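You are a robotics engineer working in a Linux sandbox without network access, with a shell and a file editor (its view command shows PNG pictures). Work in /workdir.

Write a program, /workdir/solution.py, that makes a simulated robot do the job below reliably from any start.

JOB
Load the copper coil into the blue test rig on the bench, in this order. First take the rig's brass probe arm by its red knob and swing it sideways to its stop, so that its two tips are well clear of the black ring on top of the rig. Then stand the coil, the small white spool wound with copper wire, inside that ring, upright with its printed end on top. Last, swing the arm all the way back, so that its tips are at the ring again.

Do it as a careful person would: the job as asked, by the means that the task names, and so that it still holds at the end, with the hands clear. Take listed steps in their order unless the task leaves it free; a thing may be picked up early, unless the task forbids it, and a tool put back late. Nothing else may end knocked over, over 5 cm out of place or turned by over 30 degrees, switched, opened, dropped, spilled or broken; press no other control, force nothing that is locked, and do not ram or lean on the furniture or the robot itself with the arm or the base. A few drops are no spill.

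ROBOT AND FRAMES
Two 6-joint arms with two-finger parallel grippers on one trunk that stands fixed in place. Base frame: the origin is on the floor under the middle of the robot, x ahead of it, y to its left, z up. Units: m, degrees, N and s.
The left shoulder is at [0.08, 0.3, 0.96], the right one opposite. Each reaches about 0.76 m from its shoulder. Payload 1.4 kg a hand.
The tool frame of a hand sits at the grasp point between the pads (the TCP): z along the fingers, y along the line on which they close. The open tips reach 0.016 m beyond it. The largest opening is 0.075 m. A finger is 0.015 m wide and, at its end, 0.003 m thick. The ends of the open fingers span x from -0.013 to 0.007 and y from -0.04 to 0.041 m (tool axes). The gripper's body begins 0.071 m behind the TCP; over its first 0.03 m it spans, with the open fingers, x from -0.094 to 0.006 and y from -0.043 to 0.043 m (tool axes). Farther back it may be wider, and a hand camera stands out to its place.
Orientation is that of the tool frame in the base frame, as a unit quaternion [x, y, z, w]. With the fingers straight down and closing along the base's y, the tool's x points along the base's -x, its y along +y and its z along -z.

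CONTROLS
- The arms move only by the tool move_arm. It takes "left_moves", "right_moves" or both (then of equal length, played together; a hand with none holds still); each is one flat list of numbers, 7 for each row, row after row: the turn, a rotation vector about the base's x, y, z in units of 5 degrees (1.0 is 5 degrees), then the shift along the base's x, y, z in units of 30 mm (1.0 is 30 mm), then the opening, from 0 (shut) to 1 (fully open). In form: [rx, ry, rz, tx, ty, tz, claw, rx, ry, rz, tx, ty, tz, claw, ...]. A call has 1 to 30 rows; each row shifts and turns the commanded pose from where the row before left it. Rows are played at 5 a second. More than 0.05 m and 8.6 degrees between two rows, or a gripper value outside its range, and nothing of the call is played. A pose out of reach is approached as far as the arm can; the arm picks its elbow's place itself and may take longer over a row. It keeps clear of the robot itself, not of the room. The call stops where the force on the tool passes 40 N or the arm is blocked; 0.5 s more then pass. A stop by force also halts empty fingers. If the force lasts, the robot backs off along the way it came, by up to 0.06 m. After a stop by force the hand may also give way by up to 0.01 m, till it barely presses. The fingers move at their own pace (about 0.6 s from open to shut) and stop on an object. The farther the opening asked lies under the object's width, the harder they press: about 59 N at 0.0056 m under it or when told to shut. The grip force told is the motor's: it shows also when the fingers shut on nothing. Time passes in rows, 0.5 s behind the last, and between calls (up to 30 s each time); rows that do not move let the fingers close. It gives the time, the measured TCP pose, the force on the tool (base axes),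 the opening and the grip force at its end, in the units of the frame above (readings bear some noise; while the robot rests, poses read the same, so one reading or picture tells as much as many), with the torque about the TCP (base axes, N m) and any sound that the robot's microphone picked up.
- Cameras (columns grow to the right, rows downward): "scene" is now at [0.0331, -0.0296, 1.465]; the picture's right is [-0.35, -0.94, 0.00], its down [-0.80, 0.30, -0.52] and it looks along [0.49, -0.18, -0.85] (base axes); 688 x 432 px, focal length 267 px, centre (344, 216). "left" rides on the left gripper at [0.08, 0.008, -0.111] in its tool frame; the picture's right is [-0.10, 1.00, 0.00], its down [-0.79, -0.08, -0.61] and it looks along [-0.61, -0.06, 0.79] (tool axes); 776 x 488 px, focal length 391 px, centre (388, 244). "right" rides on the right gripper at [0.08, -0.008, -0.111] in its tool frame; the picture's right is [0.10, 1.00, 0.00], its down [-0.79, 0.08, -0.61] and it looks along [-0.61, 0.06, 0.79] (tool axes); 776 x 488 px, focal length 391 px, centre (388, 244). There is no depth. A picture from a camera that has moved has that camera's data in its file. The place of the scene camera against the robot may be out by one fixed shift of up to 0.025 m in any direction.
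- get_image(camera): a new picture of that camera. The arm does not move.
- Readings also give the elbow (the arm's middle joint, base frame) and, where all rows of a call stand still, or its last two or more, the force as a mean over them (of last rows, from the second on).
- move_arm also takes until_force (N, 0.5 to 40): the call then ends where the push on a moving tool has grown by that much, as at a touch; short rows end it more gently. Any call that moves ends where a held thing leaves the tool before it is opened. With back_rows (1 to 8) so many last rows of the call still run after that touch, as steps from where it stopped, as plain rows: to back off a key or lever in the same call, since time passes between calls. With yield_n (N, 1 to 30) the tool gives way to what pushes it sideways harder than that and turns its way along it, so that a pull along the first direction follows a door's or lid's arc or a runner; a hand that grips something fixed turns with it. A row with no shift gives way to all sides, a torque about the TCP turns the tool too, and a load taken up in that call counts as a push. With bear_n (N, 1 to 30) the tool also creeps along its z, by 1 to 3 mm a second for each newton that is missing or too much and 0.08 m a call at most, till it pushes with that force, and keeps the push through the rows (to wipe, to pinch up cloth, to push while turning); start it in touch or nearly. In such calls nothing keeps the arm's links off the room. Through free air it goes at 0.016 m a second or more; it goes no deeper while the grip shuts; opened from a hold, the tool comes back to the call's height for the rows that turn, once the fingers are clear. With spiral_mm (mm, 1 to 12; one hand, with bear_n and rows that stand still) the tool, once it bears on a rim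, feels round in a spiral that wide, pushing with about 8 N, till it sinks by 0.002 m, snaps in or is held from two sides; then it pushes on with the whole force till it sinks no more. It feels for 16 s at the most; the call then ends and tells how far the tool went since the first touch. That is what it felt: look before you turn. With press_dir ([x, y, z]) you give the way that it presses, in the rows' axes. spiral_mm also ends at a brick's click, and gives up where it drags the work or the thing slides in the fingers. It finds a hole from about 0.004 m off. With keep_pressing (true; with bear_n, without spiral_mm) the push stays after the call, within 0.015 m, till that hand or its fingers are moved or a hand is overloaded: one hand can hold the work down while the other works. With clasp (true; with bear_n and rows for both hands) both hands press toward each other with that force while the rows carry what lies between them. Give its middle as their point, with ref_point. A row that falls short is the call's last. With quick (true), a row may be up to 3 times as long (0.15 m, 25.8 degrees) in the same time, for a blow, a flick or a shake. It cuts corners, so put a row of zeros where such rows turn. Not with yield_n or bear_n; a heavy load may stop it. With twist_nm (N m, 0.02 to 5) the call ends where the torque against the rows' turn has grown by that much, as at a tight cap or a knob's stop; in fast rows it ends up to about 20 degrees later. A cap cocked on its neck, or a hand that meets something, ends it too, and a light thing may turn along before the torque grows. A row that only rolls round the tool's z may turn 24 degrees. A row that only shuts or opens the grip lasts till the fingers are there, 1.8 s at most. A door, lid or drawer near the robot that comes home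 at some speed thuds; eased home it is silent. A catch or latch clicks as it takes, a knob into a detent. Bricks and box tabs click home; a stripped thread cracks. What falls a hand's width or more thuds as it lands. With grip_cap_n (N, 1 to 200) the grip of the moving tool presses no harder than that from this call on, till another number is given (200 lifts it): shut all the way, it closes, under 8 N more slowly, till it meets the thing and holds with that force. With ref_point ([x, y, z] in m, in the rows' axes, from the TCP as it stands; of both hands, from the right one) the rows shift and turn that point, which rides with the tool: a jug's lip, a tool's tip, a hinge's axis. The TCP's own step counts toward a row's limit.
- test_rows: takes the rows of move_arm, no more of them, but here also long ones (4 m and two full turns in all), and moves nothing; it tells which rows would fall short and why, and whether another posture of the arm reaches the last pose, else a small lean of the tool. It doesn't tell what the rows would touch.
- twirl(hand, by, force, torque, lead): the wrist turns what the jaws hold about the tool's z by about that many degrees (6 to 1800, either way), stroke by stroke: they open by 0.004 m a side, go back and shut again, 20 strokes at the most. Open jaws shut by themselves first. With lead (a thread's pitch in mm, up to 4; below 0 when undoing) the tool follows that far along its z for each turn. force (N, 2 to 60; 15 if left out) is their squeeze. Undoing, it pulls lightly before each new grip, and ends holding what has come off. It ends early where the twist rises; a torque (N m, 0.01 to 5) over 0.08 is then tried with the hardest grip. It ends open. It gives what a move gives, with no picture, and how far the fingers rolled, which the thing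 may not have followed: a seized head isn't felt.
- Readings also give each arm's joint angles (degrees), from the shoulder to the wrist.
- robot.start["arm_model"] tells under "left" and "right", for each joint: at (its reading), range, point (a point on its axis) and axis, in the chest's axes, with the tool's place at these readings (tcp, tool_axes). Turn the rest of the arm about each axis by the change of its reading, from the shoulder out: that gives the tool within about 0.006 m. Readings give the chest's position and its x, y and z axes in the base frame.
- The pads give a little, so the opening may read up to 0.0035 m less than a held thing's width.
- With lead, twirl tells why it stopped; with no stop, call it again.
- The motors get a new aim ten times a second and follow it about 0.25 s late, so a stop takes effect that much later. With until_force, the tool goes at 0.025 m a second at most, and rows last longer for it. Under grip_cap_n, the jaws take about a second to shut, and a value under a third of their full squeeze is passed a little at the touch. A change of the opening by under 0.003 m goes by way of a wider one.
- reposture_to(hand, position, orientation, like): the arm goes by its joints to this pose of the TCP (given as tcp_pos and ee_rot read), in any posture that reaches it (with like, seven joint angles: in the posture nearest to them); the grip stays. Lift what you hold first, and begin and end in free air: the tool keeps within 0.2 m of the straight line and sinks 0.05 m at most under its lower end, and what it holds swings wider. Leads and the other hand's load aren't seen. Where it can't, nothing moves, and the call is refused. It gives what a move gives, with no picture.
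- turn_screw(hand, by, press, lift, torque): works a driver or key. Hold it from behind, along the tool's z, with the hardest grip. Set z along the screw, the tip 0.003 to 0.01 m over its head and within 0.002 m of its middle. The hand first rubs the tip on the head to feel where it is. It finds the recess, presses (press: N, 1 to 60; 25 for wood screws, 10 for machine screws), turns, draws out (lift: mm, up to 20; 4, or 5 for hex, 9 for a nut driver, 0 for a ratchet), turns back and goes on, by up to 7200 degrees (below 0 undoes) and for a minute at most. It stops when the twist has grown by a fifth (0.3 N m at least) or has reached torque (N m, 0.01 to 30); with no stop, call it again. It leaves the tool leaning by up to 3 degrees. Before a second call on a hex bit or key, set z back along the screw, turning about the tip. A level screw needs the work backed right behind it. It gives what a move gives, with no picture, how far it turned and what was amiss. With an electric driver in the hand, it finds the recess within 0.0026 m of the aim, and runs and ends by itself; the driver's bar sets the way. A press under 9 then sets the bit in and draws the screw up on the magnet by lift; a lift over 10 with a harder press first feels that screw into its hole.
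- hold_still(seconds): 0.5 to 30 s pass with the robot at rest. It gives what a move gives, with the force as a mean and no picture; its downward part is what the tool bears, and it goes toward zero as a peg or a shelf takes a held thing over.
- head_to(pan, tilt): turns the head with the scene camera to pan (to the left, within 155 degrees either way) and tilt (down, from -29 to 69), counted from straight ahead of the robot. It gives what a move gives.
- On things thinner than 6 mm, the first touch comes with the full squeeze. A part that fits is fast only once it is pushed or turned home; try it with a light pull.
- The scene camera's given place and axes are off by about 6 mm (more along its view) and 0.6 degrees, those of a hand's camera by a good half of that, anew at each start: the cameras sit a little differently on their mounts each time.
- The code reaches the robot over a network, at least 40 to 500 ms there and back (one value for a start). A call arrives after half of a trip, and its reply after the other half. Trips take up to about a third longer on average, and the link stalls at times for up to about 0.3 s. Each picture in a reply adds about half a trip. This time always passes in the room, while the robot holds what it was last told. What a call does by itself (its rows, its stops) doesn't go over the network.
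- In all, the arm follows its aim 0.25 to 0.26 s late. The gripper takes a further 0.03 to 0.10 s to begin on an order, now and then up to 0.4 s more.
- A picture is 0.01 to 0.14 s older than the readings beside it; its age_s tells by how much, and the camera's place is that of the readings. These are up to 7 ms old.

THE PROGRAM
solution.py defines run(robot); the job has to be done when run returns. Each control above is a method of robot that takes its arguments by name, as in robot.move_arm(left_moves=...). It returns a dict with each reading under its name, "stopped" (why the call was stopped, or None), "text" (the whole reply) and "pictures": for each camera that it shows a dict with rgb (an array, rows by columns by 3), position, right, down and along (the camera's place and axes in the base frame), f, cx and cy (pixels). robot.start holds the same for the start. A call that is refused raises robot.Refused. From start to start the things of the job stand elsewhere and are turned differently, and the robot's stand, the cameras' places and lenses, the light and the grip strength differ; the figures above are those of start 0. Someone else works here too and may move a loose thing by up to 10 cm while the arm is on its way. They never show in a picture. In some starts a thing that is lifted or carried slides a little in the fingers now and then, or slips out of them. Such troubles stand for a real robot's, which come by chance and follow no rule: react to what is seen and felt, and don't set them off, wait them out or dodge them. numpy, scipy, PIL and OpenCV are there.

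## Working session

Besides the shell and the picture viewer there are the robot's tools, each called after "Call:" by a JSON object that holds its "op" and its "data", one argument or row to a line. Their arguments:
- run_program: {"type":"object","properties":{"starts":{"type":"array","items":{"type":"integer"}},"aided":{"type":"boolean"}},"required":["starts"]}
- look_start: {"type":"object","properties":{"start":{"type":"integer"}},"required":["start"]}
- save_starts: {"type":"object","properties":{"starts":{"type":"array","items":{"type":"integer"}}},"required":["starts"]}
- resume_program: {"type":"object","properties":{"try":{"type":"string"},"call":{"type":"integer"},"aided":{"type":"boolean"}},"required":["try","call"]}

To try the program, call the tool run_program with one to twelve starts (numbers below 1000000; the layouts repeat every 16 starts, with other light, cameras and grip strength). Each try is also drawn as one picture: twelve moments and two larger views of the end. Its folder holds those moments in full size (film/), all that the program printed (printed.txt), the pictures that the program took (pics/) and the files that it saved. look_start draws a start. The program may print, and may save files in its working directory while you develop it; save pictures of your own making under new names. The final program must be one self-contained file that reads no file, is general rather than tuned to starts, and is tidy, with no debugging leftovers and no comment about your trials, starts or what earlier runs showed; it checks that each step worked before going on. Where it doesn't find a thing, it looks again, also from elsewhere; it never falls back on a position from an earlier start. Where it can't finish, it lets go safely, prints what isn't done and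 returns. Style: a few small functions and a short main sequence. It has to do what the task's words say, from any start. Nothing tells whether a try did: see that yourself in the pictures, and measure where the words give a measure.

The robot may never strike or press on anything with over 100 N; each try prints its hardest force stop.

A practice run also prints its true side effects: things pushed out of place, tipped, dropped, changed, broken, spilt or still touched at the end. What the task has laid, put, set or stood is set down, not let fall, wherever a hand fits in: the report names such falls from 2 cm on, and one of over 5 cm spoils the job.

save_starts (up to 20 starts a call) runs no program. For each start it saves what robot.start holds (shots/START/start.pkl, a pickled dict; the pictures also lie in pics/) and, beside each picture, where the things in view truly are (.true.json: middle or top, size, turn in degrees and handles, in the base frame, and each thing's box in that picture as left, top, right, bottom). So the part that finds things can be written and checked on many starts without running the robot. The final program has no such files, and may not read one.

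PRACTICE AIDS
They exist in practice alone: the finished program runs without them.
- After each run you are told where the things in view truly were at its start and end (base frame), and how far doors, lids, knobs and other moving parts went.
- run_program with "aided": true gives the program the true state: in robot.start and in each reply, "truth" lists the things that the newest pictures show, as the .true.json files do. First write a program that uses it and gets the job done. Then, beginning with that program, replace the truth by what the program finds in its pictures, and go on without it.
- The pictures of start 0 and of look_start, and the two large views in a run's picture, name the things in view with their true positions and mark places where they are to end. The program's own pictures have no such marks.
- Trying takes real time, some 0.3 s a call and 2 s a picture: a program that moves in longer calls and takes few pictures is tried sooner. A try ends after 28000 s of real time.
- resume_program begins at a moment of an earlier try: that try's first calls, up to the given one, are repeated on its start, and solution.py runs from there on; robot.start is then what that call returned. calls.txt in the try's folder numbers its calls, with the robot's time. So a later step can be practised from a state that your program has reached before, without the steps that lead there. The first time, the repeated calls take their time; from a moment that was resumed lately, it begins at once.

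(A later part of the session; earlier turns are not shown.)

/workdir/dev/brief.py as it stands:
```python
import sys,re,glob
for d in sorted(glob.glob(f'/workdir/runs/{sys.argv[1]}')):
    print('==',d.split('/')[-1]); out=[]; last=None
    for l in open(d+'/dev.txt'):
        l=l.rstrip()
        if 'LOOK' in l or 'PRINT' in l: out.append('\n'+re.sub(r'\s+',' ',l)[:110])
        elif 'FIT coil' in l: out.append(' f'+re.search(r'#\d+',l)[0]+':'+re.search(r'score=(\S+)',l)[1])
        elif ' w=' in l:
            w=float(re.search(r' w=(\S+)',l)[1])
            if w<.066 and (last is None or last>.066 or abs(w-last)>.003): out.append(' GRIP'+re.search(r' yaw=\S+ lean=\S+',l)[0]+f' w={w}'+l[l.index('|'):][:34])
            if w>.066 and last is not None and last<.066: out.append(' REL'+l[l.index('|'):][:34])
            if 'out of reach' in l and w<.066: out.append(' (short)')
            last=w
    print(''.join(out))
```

Call:
{"op": "run_program", "data": {
  "starts": [4,13,14],
  "aided": true
}}

```text
start 4: the program ran to its end; ended at 204 s after 122 calls; force stops 0; side effects: test coil tipped; test coil on the floor; test coil was dropped, not set down; picture: runs/017_start4/film.png
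truly, at the start (base frame, m): driver test rig contact arm middle [0.577, -0.15, 0.969], turned to 60.0 degrees (shut 0.0, open 60.0); inductor coil middle [0.426, -0.056, 0.874], turned -175.0 degrees; driver test rig cradle top [0.6, 0.0, 0.935], turned -90.0 degrees; capacitor middle [0.38, 0.26, 0.874], turned -90.0 degrees; capacitor middle [0.38, 0.355, 0.872], turned -90.0 degrees; power resistor middle [0.38, 0.45, 0.867], turned -90.0 degrees; coil winder crank middle [0.39, -0.515, 0.956], turned to 0.0 degrees (shut 0.0, open 360.0); woofer middle [0.44, -0.26, 0.895], turned -90.0 degrees; coil winder chuck middle [0.485, -0.49, 0.995], turned to 0.0 degrees (shut 0.0, open 360.0); component meter power switch middle [0.558, 0.322, 0.895], turned to -25.0 degrees (shut -25.0, open 25.0); sleeved lead middle [0.38, 0.609, 0.865], turned -90.0 degrees; driver test rig power switch middle [0.468, -0.11, 0.888], turned to -25.0 degrees (shut -25.0, open 25.0); driver test rig sweep button middle [0.471, -0.07, 0.893], slid to -0.0 (shut 0.0, open 0.004); woofer middle [0.64, -0.26, 0.895], turned -90.0 degrees; coil winder supply spool middle [0.65, -0.49, 0.943], turned to 0.0 degrees (shut 0.0, open 360.0); crossover drawer middle [0.504, -0.66, 0.73], slid to 0.0 (shut 0.0, open 0.38)
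truly, at the end (base frame, m): driver test rig contact arm middle [0.554, -0.11, 0.969], turned to -0.0 degrees (shut 0.0, open 60.0); inductor coil middle [-0.203, 0.172, 0.028], turned -108.0 degrees; driver test rig cradle top [0.6, 0.0, 0.935], turned -90.0 degrees; coil winder crank middle [0.39, -0.515, 0.956], turned to 0.0 degrees (shut 0.0, open 360.0); coil winder chuck middle [0.485, -0.49, 0.995], turned to 0.0 degrees (shut 0.0, open 360.0); woofer middle [0.44, -0.26, 0.895], turned -90.0 degrees; capacitor middle [0.38, 0.355, 0.872], turned -90.0 degrees; coil winder reset button middle [0.421, -0.435, 0.89], slid to -0.0 (shut 0.0, open 0.004); capacitor middle [0.38, 0.26, 0.874], turned -90.0 degrees; power resistor middle [0.38, 0.45, 0.867], turned -90.0 degrees; component meter range dial middle [0.56, 0.38, 0.9], turned to 0.0 degrees (shut 0.0, open 120.0); component meter power switch middle [0.558, 0.322, 0.895], turned to -25.0 degrees (shut -25.0, open 25.0); driver test rig power switch middle [0.468, -0.11, 0.888], turned to -25.0 degrees (shut -25.0, open 25.0); sleeved lead middle [0.38, 0.609, 0.865], turned -90.0 degrees; sleeved lead middle [0.42, 0.609, 0.865], turned -90.0 degrees; woofer middle [0.64, -0.26, 0.895], turned -90.0 degrees
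truly, parts that move: driver test rig contact arm turns from 0 (shut) to 60 (open) degrees: 60 at the start, -0 to 60 on the way, -0 at the end; coil winder crank turns from 0 (shut) to 360 (open) degrees: 0 at the start, 0 to 0 on the way, 0 at the end; coil winder chuck turns from 0 (shut) to 360 (open) degrees: 0 at the start, 0 to 0 on the way, 0 at the end; component meter power switch turns from -25 (shut) to 25 (open) degrees: -25 at the start, -25 to -25 on the way, -25 at the end; driver test rig power switch turns from -25 (shut) to 25 (open) degrees: -25 at the start, -25 to -25 on the way, -25 at the end; driver test rig sweep button slides from 0 (shut) to 4 (open) mm: -0 at the start, -0 to -0 on the way, -0 at the end; coil winder supply spool turns from 0 (shut) to 360 (open) degrees: 0 at the start, 0 to 0 on the way, 0 at the end; crossover drawer slides from 0 (shut) to 380 (open) mm: 0 at the start, 0 to 0 on the way, 0 at the end
Trying again: the scene camera does not see the coil.
Trying again: the scene camera does not see the coil.
Trying again: the scene camera does not see the coil.
Trying again: the scene camera does not see the coil.
Trying again: the scene camera does not see the coil.
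Trying again: the scene camera does not see the coil.
Trying again: the scene camera does not see the coil.
Trying again: the scene camera does not see the coil.
Trying again: the scene camera does not see the coil.
Trying again: the scene camera does not see the coil.
Trying again: the scene camera does not see the coil.
Gave up: the scene camera does not see the coil. Not done: stand the coil in the ring, swing the probe arm back.

start 13: the program ran to its end; ended at 211 s after 133 calls; force stops 0; side effects: none; picture: runs/017_start13/film.png
truly, at the start (base frame, m): driver test rig contact arm middle [0.577, -0.15, 0.969], turned to 60.0 degrees (shut 0.0, open 60.0); inductor coil middle [0.42, -0.055, 0.874], turned 111.0 degrees; driver test rig cradle top [0.6, 0.0, 0.935], turned -90.0 degrees; capacitor middle [0.38, 0.26, 0.874], turned -90.0 degrees; capacitor middle [0.38, 0.355, 0.872], turned -90.0 degrees; power resistor middle [0.38, 0.45, 0.867], turned -90.0 degrees; coil winder crank middle [0.39, -0.515, 0.956], turned to 0.0 degrees (shut 0.0, open 360.0); woofer middle [0.44, -0.26, 0.895], turned -90.0 degrees; coil winder chuck middle [0.485, -0.49, 0.995], turned to 0.0 degrees (shut 0.0, open 360.0); component meter power switch middle [0.558, 0.322, 0.895], turned to -25.0 degrees (shut -25.0, open 25.0); component meter range dial middle [0.56, 0.38, 0.9], turned to 0.0 degrees (shut 0.0, open 120.0); driver test rig power switch middle [0.468, -0.11, 0.888], turned to -25.0 degrees (shut -25.0, open 25.0); driver test rig sweep button middle [0.471, -0.07, 0.893], slid to -0.0 (shut 0.0, open 0.004); woofer middle [0.64, -0.26, 0.895], turned -90.0 degrees; coil winder supply spool middle [0.65, -0.49, 0.943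], turned to 0.0 degrees (shut 0.0, open 360.0); crossover drawer middle [0.504, -0.66, 0.73], slid to 0.0 (shut 0.0, open 0.38)
truly, at the end (base frame, m): driver test rig contact arm middle [0.577, -0.15, 0.969], turned to 60.0 degrees (shut 0.0, open 60.0); inductor coil middle [0.6, 0.001, 0.949], turned 175.0 degrees; driver test rig cradle top [0.6, 0.0, 0.935], turned -90.0 degrees; coil winder crank middle [0.39, -0.515, 0.956], turned to 0.0 degrees (shut 0.0, open 360.0); coil winder chuck middle [0.485, -0.49, 0.995], turned to 0.0 degrees (shut 0.0, open 360.0); capacitor middle [0.38, 0.355, 0.872], turned -90.0 degrees; coil winder reset button middle [0.421, -0.435, 0.89], slid to -0.0 (shut 0.0, open 0.004); woofer middle [0.44, -0.26, 0.895], turned -90.0 degrees; capacitor middle [0.38, 0.26, 0.874], turned -90.0 degrees; power resistor middle [0.38, 0.45, 0.867], turned -90.0 degrees; component meter range dial middle [0.56, 0.38, 0.9], turned to 0.0 degrees (shut 0.0, open 120.0); component meter power switch middle [0.558, 0.322, 0.895], turned to -25.0 degrees (shut -25.0, open 25.0); sleeved lead middle [0.38, 0.609, 0.865], turned -90.0 degrees; sleeved lead middle [0.42, 0.609, 0.865], turned -90.0 degrees; driver test rig power switch middle [0.468, -0.11, 0.888], turned to -25.0 degrees (shut -25.0, open 25.0); coil winder supply spool middle [0.65, -0.49, 0.943], turned to 0.0 degrees (shut 0.0, open 360.0)
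truly, parts that move: driver test rig contact arm turns from 0 (shut) to 60 (open) degrees: 60 at the start, -0 to 60 on the way, 60 at the end; coil winder crank turns from 0 (shut) to 360 (open) degrees: 0 at the start, 0 to 0 on the way, 0 at the end; coil winder chuck turns from 0 (shut) to 360 (open) degrees: 0 at the start, 0 to 0 on the way, 0 at the end; component meter power switch turns from -25 (shut) to 25 (open) degrees: -25 at the start, -25 to -25 on the way, -25 at the end; component meter range dial turns from 0 (shut) to 120 (open) degrees: 0 at the start, 0 to 0 on the way, 0 at the end; driver test rig power switch turns from -25 (shut) to 25 (open) degrees: -25 at the start, -25 to -25 on the way, -25 at the end; driver test rig sweep button slides from 0 (shut) to 4 (open) mm: -0 at the start, -0 to -0 on the way, -0 at the end; coil winder supply spool turns from 0 (shut) to 360 (open) degrees: 0 at the start, 0 to 0 on the way, 0 at the end
Trying again: the coil was lying.

start 14: the program ran to its end; ended at 170 s after 105 calls; force stops 0; side effects: none; picture: runs/017_start14/film.png
truly, at the start (base frame, m): driver test rig contact arm middle [0.527, -0.2, 0.969], turned to 60.0 degrees (shut 0.0, open 60.0); inductor coil middle [0.355, -0.11, 0.874], turned 129.0 degrees; driver test rig cradle top [0.55, -0.05, 0.935], turned -90.0 degrees; capacitor middle [0.33, 0.305, 0.872], turned -90.0 degrees; coil winder crank middle [0.34, -0.565, 0.956], turned to 0.0 degrees (shut 0.0, open 360.0); capacitor middle [0.33, 0.21, 0.874], turned -90.0 degrees; power resistor middle [0.33, 0.4, 0.867], turned -90.0 degrees; coil winder reset button middle [0.371, -0.485, 0.89], slid to -0.0 (shut 0.0, open 0.004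); coil winder chuck middle [0.435, -0.54, 0.995], turned to 0.0 degrees (shut 0.0, open 360.0); component meter range dial middle [0.51, 0.33, 0.9], turned to 0.0 degrees (shut 0.0, open 120.0); component meter power switch middle [0.508, 0.272, 0.895], turned to -25.0 degrees (shut -25.0, open 25.0); woofer middle [0.39, -0.31, 0.895], turned -90.0 degrees; sleeved lead middle [0.33, 0.559, 0.865], turned -90.0 degrees; sleeved lead middle [0.37, 0.559, 0.865], turned -90.0 degrees; coil winder supply spool middle [0.6, -0.54, 0.943], turned to 0.0 degrees (shut 0.0, open 360.0); driver test rig power switch middle [0.418, -0.16, 0.888], turned to -25.0 degrees (shut -25.0, open 25.0)
truly, at the end (base frame, m): driver test rig contact arm middle [0.527, -0.2, 0.969], turned to 60.0 degrees (shut 0.0, open 60.0); inductor coil middle [0.551, -0.049, 0.949], turned -173.0 degrees; driver test rig cradle top [0.55, -0.05, 0.935], turned -90.0 degrees; woofer middle [0.39, -0.31, 0.895], turned -90.0 degrees; coil winder chuck middle [0.435, -0.54, 0.995], turned to 0.0 degrees (shut 0.0, open 360.0); capacitor middle [0.33, 0.305, 0.872], turned -90.0 degrees; power resistor middle [0.33, 0.4, 0.867], turned -90.0 degrees; coil winder crank middle [0.34, -0.565, 0.956], turned to 0.0 degrees (shut 0.0, open 360.0); coil winder reset button middle [0.371, -0.485, 0.89], slid to -0.0 (shut 0.0, open 0.004); capacitor middle [0.33, 0.21, 0.874], turned -90.0 degrees; component meter range dial middle [0.51, 0.33, 0.9], turned to 0.0 degrees (shut 0.0, open 120.0); component meter power switch middle [0.508, 0.272, 0.895], turned to -25.0 degrees (shut -25.0, open 25.0); sleeved lead middle [0.33, 0.559, 0.865], turned -90.0 degrees; sleeved lead middle [0.37, 0.559,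 0.865], turned -90.0 degrees; driver test rig power switch middle [0.418, -0.16, 0.888], turned to -25.0 degrees (shut -25.0, open 25.0); woofer middle [0.59, -0.31, 0.895], turned -90.0 degrees
truly, parts that move: driver test rig contact arm turns from 0 (shut) to 60 (open) degrees: 60 at the start, -0 to 60 on the way, 60 at the end; coil winder crank turns from 0 (shut) to 360 (open) degrees: 0 at the start, 0 to 0 on the way, 0 at the end; coil winder reset button slides from 0 (shut) to 4 (open) mm: -0 at the start, -0 to -0 on the way, -0 at the end; coil winder chuck turns from 0 (shut) to 360 (open) degrees: 0 at the start, 0 to 0 on the way, 0 at the end; component meter range dial turns from 0 (shut) to 120 (open) degrees: 0 at the start, 0 to 0 on the way, 0 at the end; component meter power switch turns from -25 (shut) to 25 (open) degrees: -25 at the start, -25 to -25 on the way, -25 at the end; coil winder supply spool turns from 0 (shut) to 360 (open) degrees: 0 at the start, 0 to 0 on the way, 0 at the end; driver test rig power switch turns from -25 (shut) to 25 (open) degrees: -25 at the start, -25 to -25 on the way, -25 at the end
```

```bash
cd /workdir; python dev/brief.py '017_*' | cut -c1-400 | head -60; grep -n -B2 -A14 'REL' /dev/null; sed -n '/GRIP/p' runs/017_start4/dev.txt | head; awk 'NR>62 && NR<110' runs/017_start4/dev.txt | cut -c1-170
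```

```text
== 017_start13
 GRIP yaw=59 lean=45 w=0.02| [420, -55, 874] t0 y111.0 a60 REL| [420, -55, 874] t0 y111.0 a-0 f#6:0.49
 LOOK upright 106 | [420, -55, 874] t0 y111.0 a-0 f#7:0.42 f#8:0.51 f#9:0.75 GRIP yaw=-22 lean=45 w=0.0541| [420, -55, 874] t0 y111.0 a-0 REL| [506, 59, 963] t90 y70.0 a-0 f#11:0.39
 LOOK lying 160 | [506, 59, 963] t90 y70.0 a-0 f#12:0.39
 LOOK lying 160 | [506, 59, 963] t90 y70.0 a-0 f#13:0.41 f#14:0.37 f#15:0.31 GRIP yaw=-20 lean=35 w=0.0539| [506, 59, 962] t90 y70.0 a-0 (short) (short) REL| [399, 98, 874] t0 y-166.0 a-0
PRINT Trying again: the coil was lying. f#17:0.48
 LOOK upright 189 | [399, 98, 874] t0 y-166.0 a-0 f#18:0.48 f#19:0.50 f#20:0.75 GRIP yaw=-10 lean=50 w=0.0548| [399, 99, 874] t1 y-167.0 a-0 f#21:0.89 f#23:0.88 f#25:0.87 REL| [600, 1, 949] t0 y175.0 a-0 GRIP yaw=0 lean=45 w=0.02| [600, 1, 949] t0 y175.0 a1 REL| [600, 1, 949] t0 y175.0 a60
== 017_start14
 GRIP yaw=60 lean=45 w=0.0213| [355, -110, 874] t0 y129.0 a58 REL| [355, -110, 874] t0 y129.0 a-0 f#6:0.46
 LOOK upright 128 | [355, -110, 874] t0 y129.0 a-0 f#7:0.49 f#8:0.50 f#9:0.84 GRIP yaw=-32 lean=45 w=0.0546| [353, -114, 875] t2 y129.0 a-0 REL| [531, -34, 957] t14 y143.0 a-0 f#11:0.58
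 LOOK upright 137 | [531, -34, 957] t14 y143.0 a-0 f#12:0.63 f#13:0.64 f#14:0.84 GRIP yaw=-24 lean=45 w=0.0549| [533, -35, 957] t14 y144.0 a-0 f#15:0.85 f#17:0.86 f#19:0.86 REL| [551, -49, 949] t0 y-173.0 a-0 GRIP yaw=-0 lean=45 w=0.0207| [551, -49, 949] t0 y-173.0 a-0 REL| [551, -49, 949] t0 y-173.0 a60
== 017_start4
 GRIP yaw=61 lean=45 w=0.0204| [426, -56, 874] t0 y-175.0 a60 REL| [426, -56, 874] t0 y-175.0 a-0 f#6:0.55
 LOOK upright 180 | [426, -56, 874] t0 y-175.0 a-0 f#7:0.59 f#8:0.58 f#9:0.83 GRIP yaw=-8 lean=45 w=0.0541| [426, -57, 874] t0 y-175.0 a-0 REL| [27, 123, 172] t118 y-98.0 a-0 h
PRINT Trying again: the scene camera does not see the coil.
PRINT Trying again: the scene camera does not see the coil.
PRINT Trying again: the scene camera does not see the coil.
PRINT Trying again: the scene camera does not see the coil.
PRINT Trying again: the scene camera does not see the coil.
PRINT Trying again: the scene camera does not see the coil.
PRINT Trying again: the scene camera does not see the coil.
PRINT Trying again: the scene camera does not see the coil.
PRINT Trying again: the scene camera does not see the coil.
PRINT Trying again: the scene camera does not see the coil.
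PRINT Trying again: the scene camera does not see the coil.
PRINT Gave up: the scene camera does not see the coil. Not done: stand the coil in the ring, swing the probe a
   PEAK ring at=[594, 8, 940] score=0.69 second=0.17 | [-203, 172, 28] t90 y-108.0 a-0
   PEAK coil at=[848, -214, 888] score=0.32 second=0.28 | [-203, 172, 28] t90 y-108.0 a-0
PRINT Trying again: the scene camera does not see the coil.
   PEAK ring at=[594, 8, 940] score=0.69 second=0.16 | [-203, 172, 28] t90 y-108.0 a-0
   PEAK coil at=[848, 78, 888] score=0.23 second=0.21 | [-203, 172, 28] t90 y-108.0 a-0
   PEAK ring at=[596, 6, 940] score=0.69 second=0.16 | [-203, 172, 28] t90 y-108.0 a-0
   PEAK coil at=[590, -130, 888] score=0.19 second=0.17 | [-203, 172, 28] t90 y-108.0 a-0
   PEAK ring at=[594, 8, 940] score=0.70 second=0.17 | [-203, 172, 28] t90 y-108.0 a-0
   PEAK coil at=[848, -220, 888] score=0.32 second=0.28 | [-203, 172, 28] t90 y-108.0 a-0
PRINT Trying again: the scene camera does not see the coil.
   PEAK ring at=[596, 8, 940] score=0.68 second=0.16 | [-203, 172, 28] t90 y-108.0 a-0
   PEAK coil at=[848, 80, 888] score=0.22 second=0.21 | [-203, 172, 28] t90 y-108.0 a-0
   PEAK ring at=[596, 6, 940] score=0.69 second=0.16 | [-203, 172, 28] t90 y-108.0 a-0
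   PEAK coil at=[588, -126, 888] score=0.18 second=0.16 | [-203, 172, 28] t90 y-108.0 a-0
   PEAK ring at=[594, 8, 940] score=0.70 second=0.17 | [-203, 172, 28] t90 y-108.0 a-0
   PEAK coil at=[848, -220, 888] score=0.31 second=0.29 | [-203, 172, 28] t90 y-108.0 a-0
PRINT Trying again: the scene camera does not see the coil.
   PEAK ring at=[594, 8, 940] score=0.69 second=0.16 | [-203, 172, 28] t90 y-108.0 a-0
   PEAK coil at=[848, -220, 888] score=0.21 second=0.21 | [-203, 172, 28] t90 y-108.0 a-0
   PEAK ring at=[596, 6, 940] score=0.69 second=0.16 | [-203, 172, 28] t90 y-108.0 a-0
   PEAK coil at=[588, -130, 888] score=0.18 second=0.14 | [-203, 172, 28] t90 y-108.0 a-0
   PEAK ring at=[594, 8, 940] score=0.70 second=0.17 | [-203, 172, 28] t90 y-108.0 a-0
   PEAK coil at=[848, -220, 888] score=0.33 second=0.30 | [-203, 172, 28] t90 y-108.0 a-0
PRINT Trying again: the scene camera does not see the coil.
   PEAK ring at=[596, 8, 940] score=0.69 second=0.15 | [-203, 172, 28] t90 y-108.0 a-0
   PEAK coil at=[848, -220, 888] score=0.23 second=0.21 | [-203, 172, 28] t90 y-108.0 a-0
   PEAK ring at=[596, 6, 940] score=0.69 second=0.16 | [-203, 172, 28] t90 y-108.0 a-0
   PEAK coil at=[588, -130, 888] score=0.19 second=0.14 | [-203, 172, 28] t90 y-108.0 a-0
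   PEAK ring at=[594, 8, 940] score=0.70 second=0.17 | [-203, 172, 28] t90 y-108.0 a-0
   PEAK coil at=[848, -222, 888] score=0.30 second=0.30 | [-203, 172, 28] t90 y-108.0 a-0
PRINT Trying again: the scene camera does not see the coil.
   PEAK ring at=[596, 8, 940] score=0.68 second=0.16 | [-203, 172, 28] t90 y-108.0 a-0
   PEAK coil at=[848, 80, 888] score=0.21 second=0.20 | [-203, 172, 28] t90 y-108.0 a-0
   PEAK ring at=[596, 6, 940] score=0.69 second=0.16 | [-203, 172, 28] t90 y-108.0 a-0
   PEAK coil at=[588, -130, 888] score=0.18 second=0.18 | [-203, 172, 28] t90 y-108.0 a-0
   PEAK ring at=[594, 8, 940] score=0.69 second=0.17 | [-203, 172, 28] t90 y-108.0 a-0
   PEAK coil at=[848, -216, 888] score=0.31 second=0.28 | [-203, 172, 28] t90 y-108.0 a-0
PRINT Trying again: the scene camera does not see the coil.
   PEAK ring at=[596, 8, 940] score=0.69 second=0.16 | [-203, 172, 28] t90 y-108.0 a-0
   PEAK coil at=[848, 80, 888] score=0.23 second=0.19 | [-203, 172, 28] t90 y-108.0 a-0
   PEAK ring at=[596, 6, 940] score=0.69 second=0.16 | [-203, 172, 28] t90 y-108.0 a-0
   PEAK coil at=[588, -128, 888] score=0.16 second=0.13 | [-203, 172, 28] t90 y-108.0 a-0
   PEAK ring at=[594, 8, 940] score=0.70 second=0.17 | [-203, 172, 28] t90 y-108.0 a-0
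   PEAK coil at=[848, -220, 888] score=0.29 second=0.28 | [-203, 172, 28] t90 y-108.0 a-0
PRINT Trying again: the scene camera does not see the coil.
   PEAK ring at=[596, 8, 940] score=0.69 second=0.16 | [-203, 172, 28] t90 y-108.0 a-0
   PEAK coil at=[848, 78, 888] score=0.21 second=0.20 | [-203, 172, 28] t90 y-108.0 a-0
```

```bash
cd /workdir; awk 'NR>28 && NR<60' runs/017_start4/dev.txt | cut -c1-260
```

```text
25 t=46.8 r n=2 p=[496, -105, 1026] yaw=0 lean=45 F=[4, 2, -2] w=0.075 | [426, -56, 874] t0 y-175.0 a-0
26 t=50.0 r n=11 p=[331, -358, 1128] yaw=0 lean=50 F=[2, 1, 0] w=0.075 | [426, -56, 874] t0 y-175.0 a-0
   PEAK ring at=[596, 8, 940] score=0.68 second=0.15 | [426, -56, 874] t0 y-175.0 a-0
   PEAK knob at=[498, -102, 978] score=0.98 second=0.00 | [426, -56, 874] t0 y-175.0 a-0
   PEAK probe arm at=[218, 0, 0] score=0.38 second=0.00 | [426, -56, 874] t0 y-175.0 a-0
   ARMYAW -0.3
   PEAK ring at=[596, 8, 940] score=0.69 second=0.15 | [426, -56, 874] t0 y-175.0 a-0
   PEAK coil at=[422, -48, 888] score=0.95 second=0.21 | [426, -56, 874] t0 y-175.0 a-0
31 t=58.7 l n=14 p=[381, -25, 1024] yaw=-22 lean=28 F=[-2, 3, -1] w=0.075 | [426, -56, 874] t0 y-175.0 a-0
32 t=60.1 l n=2 p=[389, -38, 986] yaw=-22 lean=26 F=[2, -2, 4] w=0.075 | [426, -56, 874] t0 y-175.0 a-0
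   FIT coil #6 at=[431, -58, 877] d=[9, -10, 3] tilt=[0, -1] score=0.55 | [426, -56, 874] t0 y-175.0 a-0
   INK 0.0082
   LOOK upright 180  | [426, -56, 874] t0 y-175.0 a-0
34 t=74.8 l n=7 p=[429, -59, 930] yaw=-8 lean=44 F=[5, -6, 1] w=0.075 | [426, -56, 874] t0 y-175.0 a-0
   FIT coil #7 at=[429, -59, 878] d=[-1, -1, 1] tilt=[0, -1] score=0.59 | [426, -56, 874] t0 y-175.0 a-0
36 t=78.0 l n=1 p=[426, -58, 918] yaw=-8 lean=45 F=[6, -7, 1] w=0.075 | [426, -56, 874] t0 y-175.0 a-0
   FIT coil #8 at=[429, -59, 878] d=[0, 0, 0] tilt=[0, -1] score=0.58 | [426, -56, 874] t0 y-175.0 a-0
38 t=80.9 l n=2 p=[426, -60, 915] yaw=-8 lean=45 F=[0, -3, 2] w=0.075 | [426, -56, 874] t0 y-175.0 a-0
39 t=82.1 l n=1 p=[425, -60, 908] yaw=-8 lean=45 F=[2, -1, 2] w=0.075 | [426, -56, 874] t0 y-175.0 a-0
   FIT coil's winding #9 at=[429, -59, 878] d=[0, 0, 0] tilt=[0, -6] score=0.83 | [426, -56, 874] t0 y-175.0 a-0
41 t=84.8 l n=3 p=[426, -60, 885] yaw=-8 lean=45 F=[0, 0, 2] w=0.075 | [426, -56, 874] t0 y-175.0 a-0
42 t=87.0 l n=2 p=[426, -59, 883] yaw=-8 lean=45 F=[0, 2, 1] w=0.0541 | [426, -57, 874] t0 y-175.0 a-0
43 t=88.7 l n=4 p=[406, -55, 972] yaw=-8 lean=42 F=[3, -4, -1] w=0.0539 | [406, -53, 962] t3 y-175.0 a-0
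44 t=89.9 l n=1 p=[412, -59, 993] yaw=-8 lean=45 F=[-4, 5, -6] w=0.0541 | [412, -58, 983] t1 y-174.0 a-0
45 t=92.0 l n=5 p=[444, 60, 1000] yaw=-19 lean=45 F=[2, -3, -1] w=0.0539 | [442, 60, 992] t1 y174.0 a-0
46 t=93.3 l n=2 p=[479, 51, 999] yaw=-20 lean=46 F=[-8, 4, -5] w=0.0537 | [476, 50, 989] t5 y174.0 a-0
47 t=94.5 l n=1 p=[485, 48, 997] yaw=-20 lean=45 F=[-8, 6, -6] w=0.0537 | [483, 48, 986] t4 y175.0 a-0
48 t=96.4 l n=2 p=[483, 50, 995] yaw=-20 lean=44 F=[-1, 1, 0] w=0.0677 | [27, 123, 172] t118 y-98.0 a-0 heard: thud
49 t=97.8 l n=2 p=[486, 49, 1030] yaw=-20 lean=46 F=[3, -2, -1] w=0.0677 | [-203, 172, 28] t90 y-108.0 a-0
50 t=101.3 l n=12 p=[329, 359, 1126] yaw=0 lean=51 F=[1, -2, -5] w=0.0746 | [-203, 172, 28] t90 y-108.0 a-0
   PEAK ring at=[596, 8, 940] score=0.68 second=0.16 | [-203, 172, 28] t90 y-108.0 a-0
```

View /workdir/runs/017_start4/film.png

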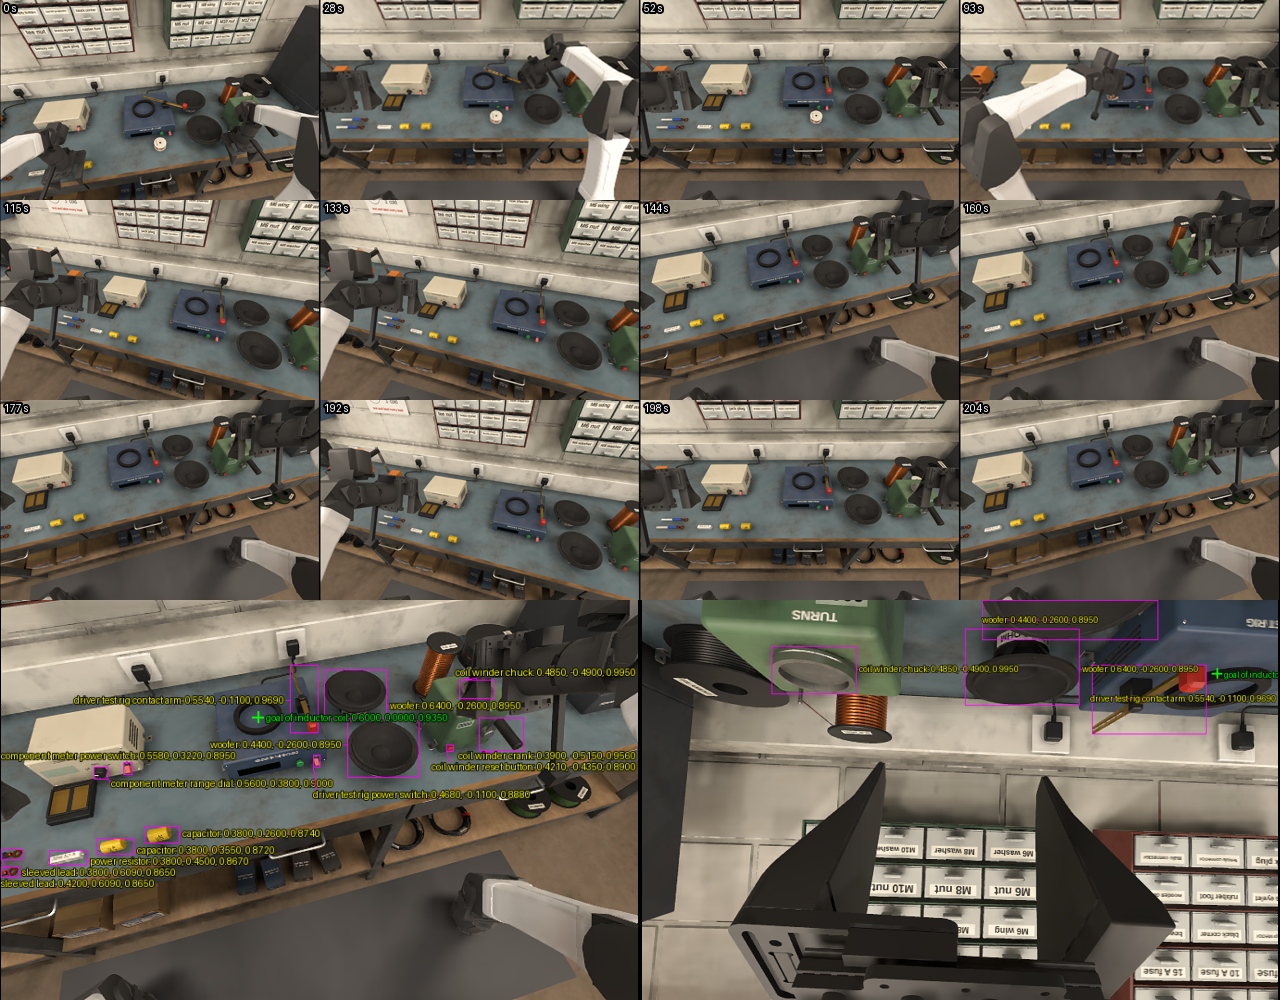

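```bash
cd /workdir; cat dev/core.py dev/wrap.py dev/prelude.py | sed 's/@MODE@/lie/' > solution.py; grep -c . solution.py
```

```text
552
```

Call:
{"op": "run_program", "data": {
  "starts": [1,2,5,11],
  "aided": true
}}

```text
start 1: the program ran to its end; ended at 435 s after 204 calls; force stops 0; side effects: none; picture: runs/018_start1/film.png
truly, at the start (base frame, m): driver test rig contact arm middle [0.577, -0.2, 0.969], turned to 60.0 degrees (shut 0.0, open 60.0); inductor coil middle [0.448, 0.016, 0.874], turned -66.0 degrees; driver test rig cradle top [0.6, -0.05, 0.935], turned -90.0 degrees; capacitor middle [0.38, 0.305, 0.872], turned -90.0 degrees; capacitor middle [0.38, 0.21, 0.874], turned -90.0 degrees; coil winder crank middle [0.39, -0.565, 0.956], turned to 0.0 degrees (shut 0.0, open 360.0); power resistor middle [0.38, 0.4, 0.867], turned -90.0 degrees; coil winder reset button middle [0.421, -0.485, 0.89], slid to -0.0 (shut 0.0, open 0.004); coil winder chuck middle [0.485, -0.54, 0.995], turned to 0.0 degrees (shut 0.0, open 360.0); component meter range dial middle [0.56, 0.33, 0.9], turned to 0.0 degrees (shut 0.0, open 120.0); woofer middle [0.44, -0.31, 0.895], turned -90.0 degrees; component meter power switch middle [0.558, 0.272, 0.895], turned to -25.0 degrees (shut -25.0, open 25.0); sleeved lead middle [0.38, 0.559, 0.865], turned -90.0 degrees; sleeved lead middle [0.42, 0.559, 0.865], turned -90.0 degrees; driver test rig power switch middle [0.468, -0.16, 0.888], turned to -25.0 degrees (shut -25.0, open 25.0); coil winder supply spool middle [0.65, -0.54, 0.943], turned to 0.0 degrees (shut 0.0, open 360.0)
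truly, at the end (base frame, m): driver test rig contact arm middle [0.577, -0.2, 0.969], turned to 60.0 degrees (shut 0.0, open 60.0); inductor coil middle [0.6, -0.05, 0.949], turned -30.0 degrees; driver test rig cradle top [0.6, -0.05, 0.935], turned -90.0 degrees; woofer middle [0.44, -0.31, 0.895], turned -90.0 degrees; capacitor middle [0.38, 0.305, 0.872], turned -90.0 degrees; power resistor middle [0.38, 0.4, 0.867], turned -90.0 degrees; coil winder chuck middle [0.485, -0.54, 0.995], turned to 0.0 degrees (shut 0.0, open 360.0); coil winder crank middle [0.39, -0.565, 0.956], turned to 0.0 degrees (shut 0.0, open 360.0); coil winder reset button middle [0.421, -0.485, 0.89], slid to -0.0 (shut 0.0, open 0.004); capacitor middle [0.38, 0.21, 0.874], turned -90.0 degrees; component meter range dial middle [0.56, 0.33, 0.9], turned to 0.0 degrees (shut 0.0, open 120.0); sleeved lead middle [0.38, 0.559, 0.865], turned -90.0 degrees; component meter power switch middle [0.558, 0.272, 0.895], turned to -25.0 degrees (shut -25.0, open 25.0); sleeved lead middle [0.42, 0.559, 0.865], turned -90.0 degrees; driver test rig power switch middle [0.468, -0.16, 0.888], turned to -25.0 degrees (shut -25.0, open 25.0); driver test rig sweep button middle [0.471, -0.12, 0.893], slid to -0.0 (shut 0.0, open 0.004)
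truly, parts that move: driver test rig contact arm turns from 0 (shut) to 60 (open) degrees: 60 at the start, -0 to 60 on the way, 60 at the end; coil winder crank turns from 0 (shut) to 360 (open) degrees: 0 at the start, 0 to 0 on the way, 0 at the end; coil winder reset button slides from 0 (shut) to 4 (open) mm: -0 at the start, -0 to -0 on the way, -0 at the end; coil winder chuck turns from 0 (shut) to 360 (open) degrees: 0 at the start, 0 to 0 on the way, 0 at the end; component meter range dial turns from 0 (shut) to 120 (open) degrees: 0 at the start, 0 to 0 on the way, 0 at the end; component meter power switch turns from -25 (shut) to 25 (open) degrees: -25 at the start, -25 to -25 on the way, -25 at the end; driver test rig power switch turns from -25 (shut) to 25 (open) degrees: -25 at the start, -25 to -25 on the way, -25 at the end; coil winder supply spool turns from 0 (shut) to 360 (open) degrees: 0 at the start, 0 to 0 on the way, 0 at the end
Trying again: the coil was lying.
Trying again: the coil was upside down.
Trying again: the coil was lying.

start 2: the program ran to its end; ended at 406 s after 214 calls; force stops 0; side effects: none; picture: runs/018_start2/film.png
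truly, at the start (base frame, m): driver test rig contact arm middle [0.577, -0.15, 0.969], turned to 60.0 degrees (shut 0.0, open 60.0); inductor coil middle [0.444, 0.003, 0.874], turned -117.0 degrees; driver test rig cradle top [0.6, 0.0, 0.935], turned -90.0 degrees; capacitor middle [0.38, 0.26, 0.874], turned -90.0 degrees; capacitor middle [0.38, 0.355, 0.872], turned -90.0 degrees; power resistor middle [0.38, 0.45, 0.867], turned -90.0 degrees; coil winder crank middle [0.39, -0.515, 0.956], turned to 0.0 degrees (shut 0.0, open 360.0); woofer middle [0.44, -0.26, 0.895], turned -90.0 degrees; coil winder chuck middle [0.485, -0.49, 0.995], turned to 0.0 degrees (shut 0.0, open 360.0); component meter power switch middle [0.558, 0.322, 0.895], turned to -25.0 degrees (shut -25.0, open 25.0); component meter range dial middle [0.56, 0.38, 0.9], turned to 0.0 degrees (shut 0.0, open 120.0); driver test rig power switch middle [0.468, -0.11, 0.888], turned to -25.0 degrees (shut -25.0, open 25.0); sleeved lead middle [0.38, 0.609, 0.865], turned -90.0 degrees; sleeved lead middle [0.42, 0.609, 0.865], turned -90.0 degrees; driver test rig sweep button middle [0.471, -0.07, 0.893], slid to -0.0 (shut 0.0, open 0.004); woofer middle [0.64, -0.26, 0.895], turned -90.0 degrees
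truly, at the end (base frame, m): driver test rig contact arm middle [0.577, -0.15, 0.969], turned to 60.0 degrees (shut 0.0, open 60.0); inductor coil middle [0.604, 0.003, 0.949], turned 130.0 degrees; driver test rig cradle top [0.6, 0.0, 0.935], turned -90.0 degrees; coil winder crank middle [0.39, -0.515, 0.956], turned to 0.0 degrees (shut 0.0, open 360.0); coil winder chuck middle [0.485, -0.49, 0.995], turned to 0.0 degrees (shut 0.0, open 360.0); coil winder reset button middle [0.421, -0.435, 0.89], slid to -0.0 (shut 0.0, open 0.004); woofer middle [0.44, -0.26, 0.895], turned -90.0 degrees; capacitor middle [0.38, 0.355, 0.872], turned -90.0 degrees; capacitor middle [0.38, 0.26, 0.874], turned -90.0 degrees; power resistor middle [0.38, 0.45, 0.867], turned -90.0 degrees; component meter range dial middle [0.56, 0.38, 0.9], turned to 0.0 degrees (shut 0.0, open 120.0); component meter power switch middle [0.558, 0.322, 0.895], turned to -25.0 degrees (shut -25.0, open 25.0); driver test rig power switch middle [0.468, -0.11, 0.888], turned to -25.0 degrees (shut -25.0, open 25.0); sleeved lead middle [0.38, 0.609, 0.865], turned -90.0 degrees; sleeved lead middle [0.42, 0.609, 0.865], turned -90.0 degrees; coil winder supply spool middle [0.65, -0.49, 0.943], turned to 0.0 degrees (shut 0.0, open 360.0)
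truly, parts that move: driver test rig contact arm turns from 0 (shut) to 60 (open) degrees: 60 at the start, -0 to 60 on the way, 60 at the end; coil winder crank turns from 0 (shut) to 360 (open) degrees: 0 at the start, 0 to 0 on the way, 0 at the end; coil winder chuck turns from 0 (shut) to 360 (open) degrees: 0 at the start, 0 to 0 on the way, 0 at the end; component meter power switch turns from -25 (shut) to 25 (open) degrees: -25 at the start, -25 to -25 on the way, -25 at the end; component meter range dial turns from 0 (shut) to 120 (open) degrees: 0 at the start, 0 to 0 on the way, 0 at the end; driver test rig power switch turns from -25 (shut) to 25 (open) degrees: -25 at the start, -25 to -25 on the way, -25 at the end; driver test rig sweep button slides from 0 (shut) to 4 (open) mm: -0 at the start, -0 to -0 on the way, -0 at the end; coil winder supply spool turns from 0 (shut) to 360 (open) degrees: 0 at the start, 0 to 0 on the way, 0 at the end
Trying again: the coil was lying.
Trying again: the coil was upside down.
Trying again: the coil was lying.
Trying again: the hand camera does not see the coil.

start 5: the program ran to its end; ended at 466 s after 194 calls; force stops 0; side effects: test coil tipped; picture: runs/018_start5/film.png
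truly, at the start (base frame, m): driver test rig contact arm middle [0.527, -0.2, 0.969], turned to 60.0 degrees (shut 0.0, open 60.0); inductor coil middle [0.372, -0.039, 0.874], turned 32.0 degrees; driver test rig cradle top [0.55, -0.05, 0.935], turned -90.0 degrees; capacitor middle [0.33, 0.305, 0.872], turned -90.0 degrees; component meter power switch middle [0.508, 0.272, 0.895], turned to -25.0 degrees (shut -25.0, open 25.0); capacitor middle [0.33, 0.21, 0.874], turned -90.0 degrees; power resistor middle [0.33, 0.4, 0.867], turned -90.0 degrees; coil winder crank middle [0.34, -0.565, 0.956], turned to 0.0 degrees (shut 0.0, open 360.0); coil winder reset button middle [0.371, -0.485, 0.89], slid to -0.0 (shut 0.0, open 0.004); coil winder chuck middle [0.435, -0.54, 0.995], turned to 0.0 degrees (shut 0.0, open 360.0); sleeved lead middle [0.37, 0.559, 0.865], turned -90.0 degrees; woofer middle [0.39, -0.31, 0.895], turned -90.0 degrees; sleeved lead middle [0.33, 0.559, 0.865], turned -90.0 degrees; jack drawer middle [0.454, 0.57, 0.73], slid to 0.0 (shut 0.0, open 0.38); component meter cord middle [0.746, 0.297, 0.869]; coil winder supply spool middle [0.6, -0.54, 0.943], turned to 0.0 degrees (shut 0.0, open 360.0)
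truly, at the end (base frame, m): driver test rig contact arm middle [0.504, -0.16, 0.969], turned to -0.0 degrees (shut 0.0, open 60.0); inductor coil middle [0.356, 0.059, 0.874], turned -143.0 degrees; driver test rig cradle top [0.55, -0.05, 0.935], turned -90.0 degrees; woofer middle [0.39, -0.31, 0.895], turned -90.0 degrees; coil winder chuck middle [0.435, -0.54, 0.995], turned to 0.0 degrees (shut 0.0, open 360.0); capacitor middle [0.33, 0.305, 0.872], turned -90.0 degrees; power resistor middle [0.33, 0.4, 0.867], turned -90.0 degrees; coil winder crank middle [0.34, -0.565, 0.956], turned to 0.0 degrees (shut 0.0, open 360.0); coil winder reset button middle [0.371, -0.485, 0.89], slid to -0.0 (shut 0.0, open 0.004); component meter range dial middle [0.51, 0.33, 0.9], turned to 0.0 degrees (shut 0.0, open 120.0); capacitor middle [0.33, 0.21, 0.874], turned -90.0 degrees; component meter power switch middle [0.508, 0.272, 0.895], turned to -25.0 degrees (shut -25.0, open 25.0); sleeved lead middle [0.33, 0.559, 0.865], turned -90.0 degrees; sleeved lead middle [0.37, 0.559, 0.865], turned -90.0 degrees; driver test rig power switch middle [0.418, -0.16, 0.888], turned to -25.0 degrees (shut -25.0, open 25.0); driver test rig sweep button middle [0.421, -0.12, 0.893], slid to -0.0 (shut 0.0, open 0.004)
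truly, parts that move: driver test rig contact arm turns from 0 (shut) to 60 (open) degrees: 60 at the start, -0 to 60 on the way, -0 at the end; component meter power switch turns from -25 (shut) to 25 (open) degrees: -25 at the start, -25 to -25 on the way, -25 at the end; coil winder crank turns from 0 (shut) to 360 (open) degrees: 0 at the start, 0 to 0 on the way, 0 at the end; coil winder reset button slides from 0 (shut) to 4 (open) mm: -0 at the start, -0 to -0 on the way, -0 at the end; coil winder chuck turns from 0 (shut) to 360 (open) degrees: 0 at the start, 0 to 0 on the way, 0 at the end; jack drawer slides from 0 (shut) to 380 (open) mm: 0 at the start, 0 to 0 on the way, 0 at the end; coil winder supply spool turns from 0 (shut) to 360 (open) degrees: 0 at the start, 0 to 0 on the way, 0 at the end; driver test rig power switch turns from -25 (shut) to 25 (open) degrees: -25 at the start, -25 to -25 on the way, -25 at the end
Trying again: the coil was lying.
Trying again: the hand camera does not see the coil.
Trying again: the hand camera does not see the coil.
Trying again: the hand camera does not see the coil.
Trying again: the hand camera does not see the coil.
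Trying again: the hand camera does not see the coil.
Trying again: the hand camera does not see the coil.
Trying again: the hand camera does not see the coil.
Trying again: the hand camera does not see the coil.
Trying again: the hand camera does not see the coil.
Trying again: the hand camera does not see the coil.
Gave up: the hand camera does not see the coil. Not done: stand the coil in the ring, swing the probe arm back.

start 11: the program ran to its end; ended at 445 s after 219 calls; force stops 0; side effects: none; picture: runs/018_start11/film.png
truly, at the start (base frame, m): driver test rig contact arm middle [0.527, -0.15, 0.969], turned to 60.0 degrees (shut 0.0, open 60.0); inductor coil middle [0.341, -0.109, 0.874], turned 8.0 degrees; driver test rig cradle top [0.55, 0.0, 0.935], turned -90.0 degrees; coil winder crank middle [0.34, -0.515, 0.956], turned to 0.0 degrees (shut 0.0, open 360.0); capacitor middle [0.33, 0.26, 0.874], turned -90.0 degrees; capacitor middle [0.33, 0.355, 0.872], turned -90.0 degrees; coil winder reset button middle [0.371, -0.435, 0.89], slid to -0.0 (shut 0.0, open 0.004); coil winder chuck middle [0.435, -0.49, 0.995], turned to 0.0 degrees (shut 0.0, open 360.0); power resistor middle [0.33, 0.45, 0.867], turned -90.0 degrees; component meter power switch middle [0.508, 0.322, 0.895], turned to -25.0 degrees (shut -25.0, open 25.0); component meter range dial middle [0.51, 0.38, 0.9], turned to 0.0 degrees (shut 0.0, open 120.0); woofer middle [0.39, -0.26, 0.895], turned -90.0 degrees; sleeved lead middle [0.33, 0.609, 0.865], turned -90.0 degrees; sleeved lead middle [0.37, 0.609, 0.865], turned -90.0 degrees; coil winder supply spool middle [0.6, -0.49, 0.943], turned to 0.0 degrees (shut 0.0, open 360.0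); driver test rig sweep button middle [0.421, -0.07, 0.893], slid to -0.0 (shut 0.0, open 0.004)
truly, at the end (base frame, m): driver test rig contact arm middle [0.527, -0.15, 0.969], turned to 60.0 degrees (shut 0.0, open 60.0); inductor coil middle [0.55, -0.002, 0.949], turned 10.0 degrees; driver test rig cradle top [0.55, 0.0, 0.935], turned -90.0 degrees; coil winder chuck middle [0.435, -0.49, 0.995], turned to 0.0 degrees (shut 0.0, open 360.0); coil winder crank middle [0.34, -0.515, 0.956], turned to 0.0 degrees (shut 0.0, open 360.0); capacitor middle [0.33, 0.355, 0.872], turned -90.0 degrees; woofer middle [0.39, -0.26, 0.895], turned -90.0 degrees; coil winder reset button middle [0.371, -0.435, 0.89], slid to -0.0 (shut 0.0, open 0.004); capacitor middle [0.33, 0.26, 0.874], turned -90.0 degrees; power resistor middle [0.33, 0.45, 0.867], turned -90.0 degrees; component meter range dial middle [0.51, 0.38, 0.9], turned to 0.0 degrees (shut 0.0, open 120.0); component meter power switch middle [0.508, 0.322, 0.895], turned to -25.0 degrees (shut -25.0, open 25.0); coil winder supply spool middle [0.6, -0.49, 0.943], turned to 0.0 degrees (shut 0.0, open 360.0); sleeved lead middle [0.33, 0.609, 0.865], turned -90.0 degrees; sleeved lead middle [0.37, 0.609, 0.865], turned -90.0 degrees; woofer middle [0.59, -0.26, 0.895], turned -90.0 degrees
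truly, parts that move: driver test rig contact arm turns from 0 (shut) to 60 (open) degrees: 60 at the start, -0 to 60 on the way, 60 at the end; coil winder crank turns from 0 (shut) to 360 (open) degrees: 0 at the start, 0 to 0 on the way, 0 at the end; coil winder reset button slides from 0 (shut) to 4 (open) mm: -0 at the start, -0 to -0 on the way, -0 at the end; coil winder chuck turns from 0 (shut) to 360 (open) degrees: 0 at the start, 0 to 0 on the way, 0 at the end; component meter power switch turns from -25 (shut) to 25 (open) degrees: -25 at the start, -25 to -25 on the way, -25 at the end; component meter range dial turns from 0 (shut) to 120 (open) degrees: 0 at the start, 0 to 0 on the way, 0 at the end; coil winder supply spool turns from 0 (shut) to 360 (open) degrees: 0 at the start, 0 to 0 on the way, 0 at the end; driver test rig sweep button slides from 0 (shut) to 4 (open) mm: -0 at the start, -0 to -0 on the way, -0 at the end
Trying again: the coil was lying.
Trying again: the coil was upside down.
Trying again: the coil was lying.
```

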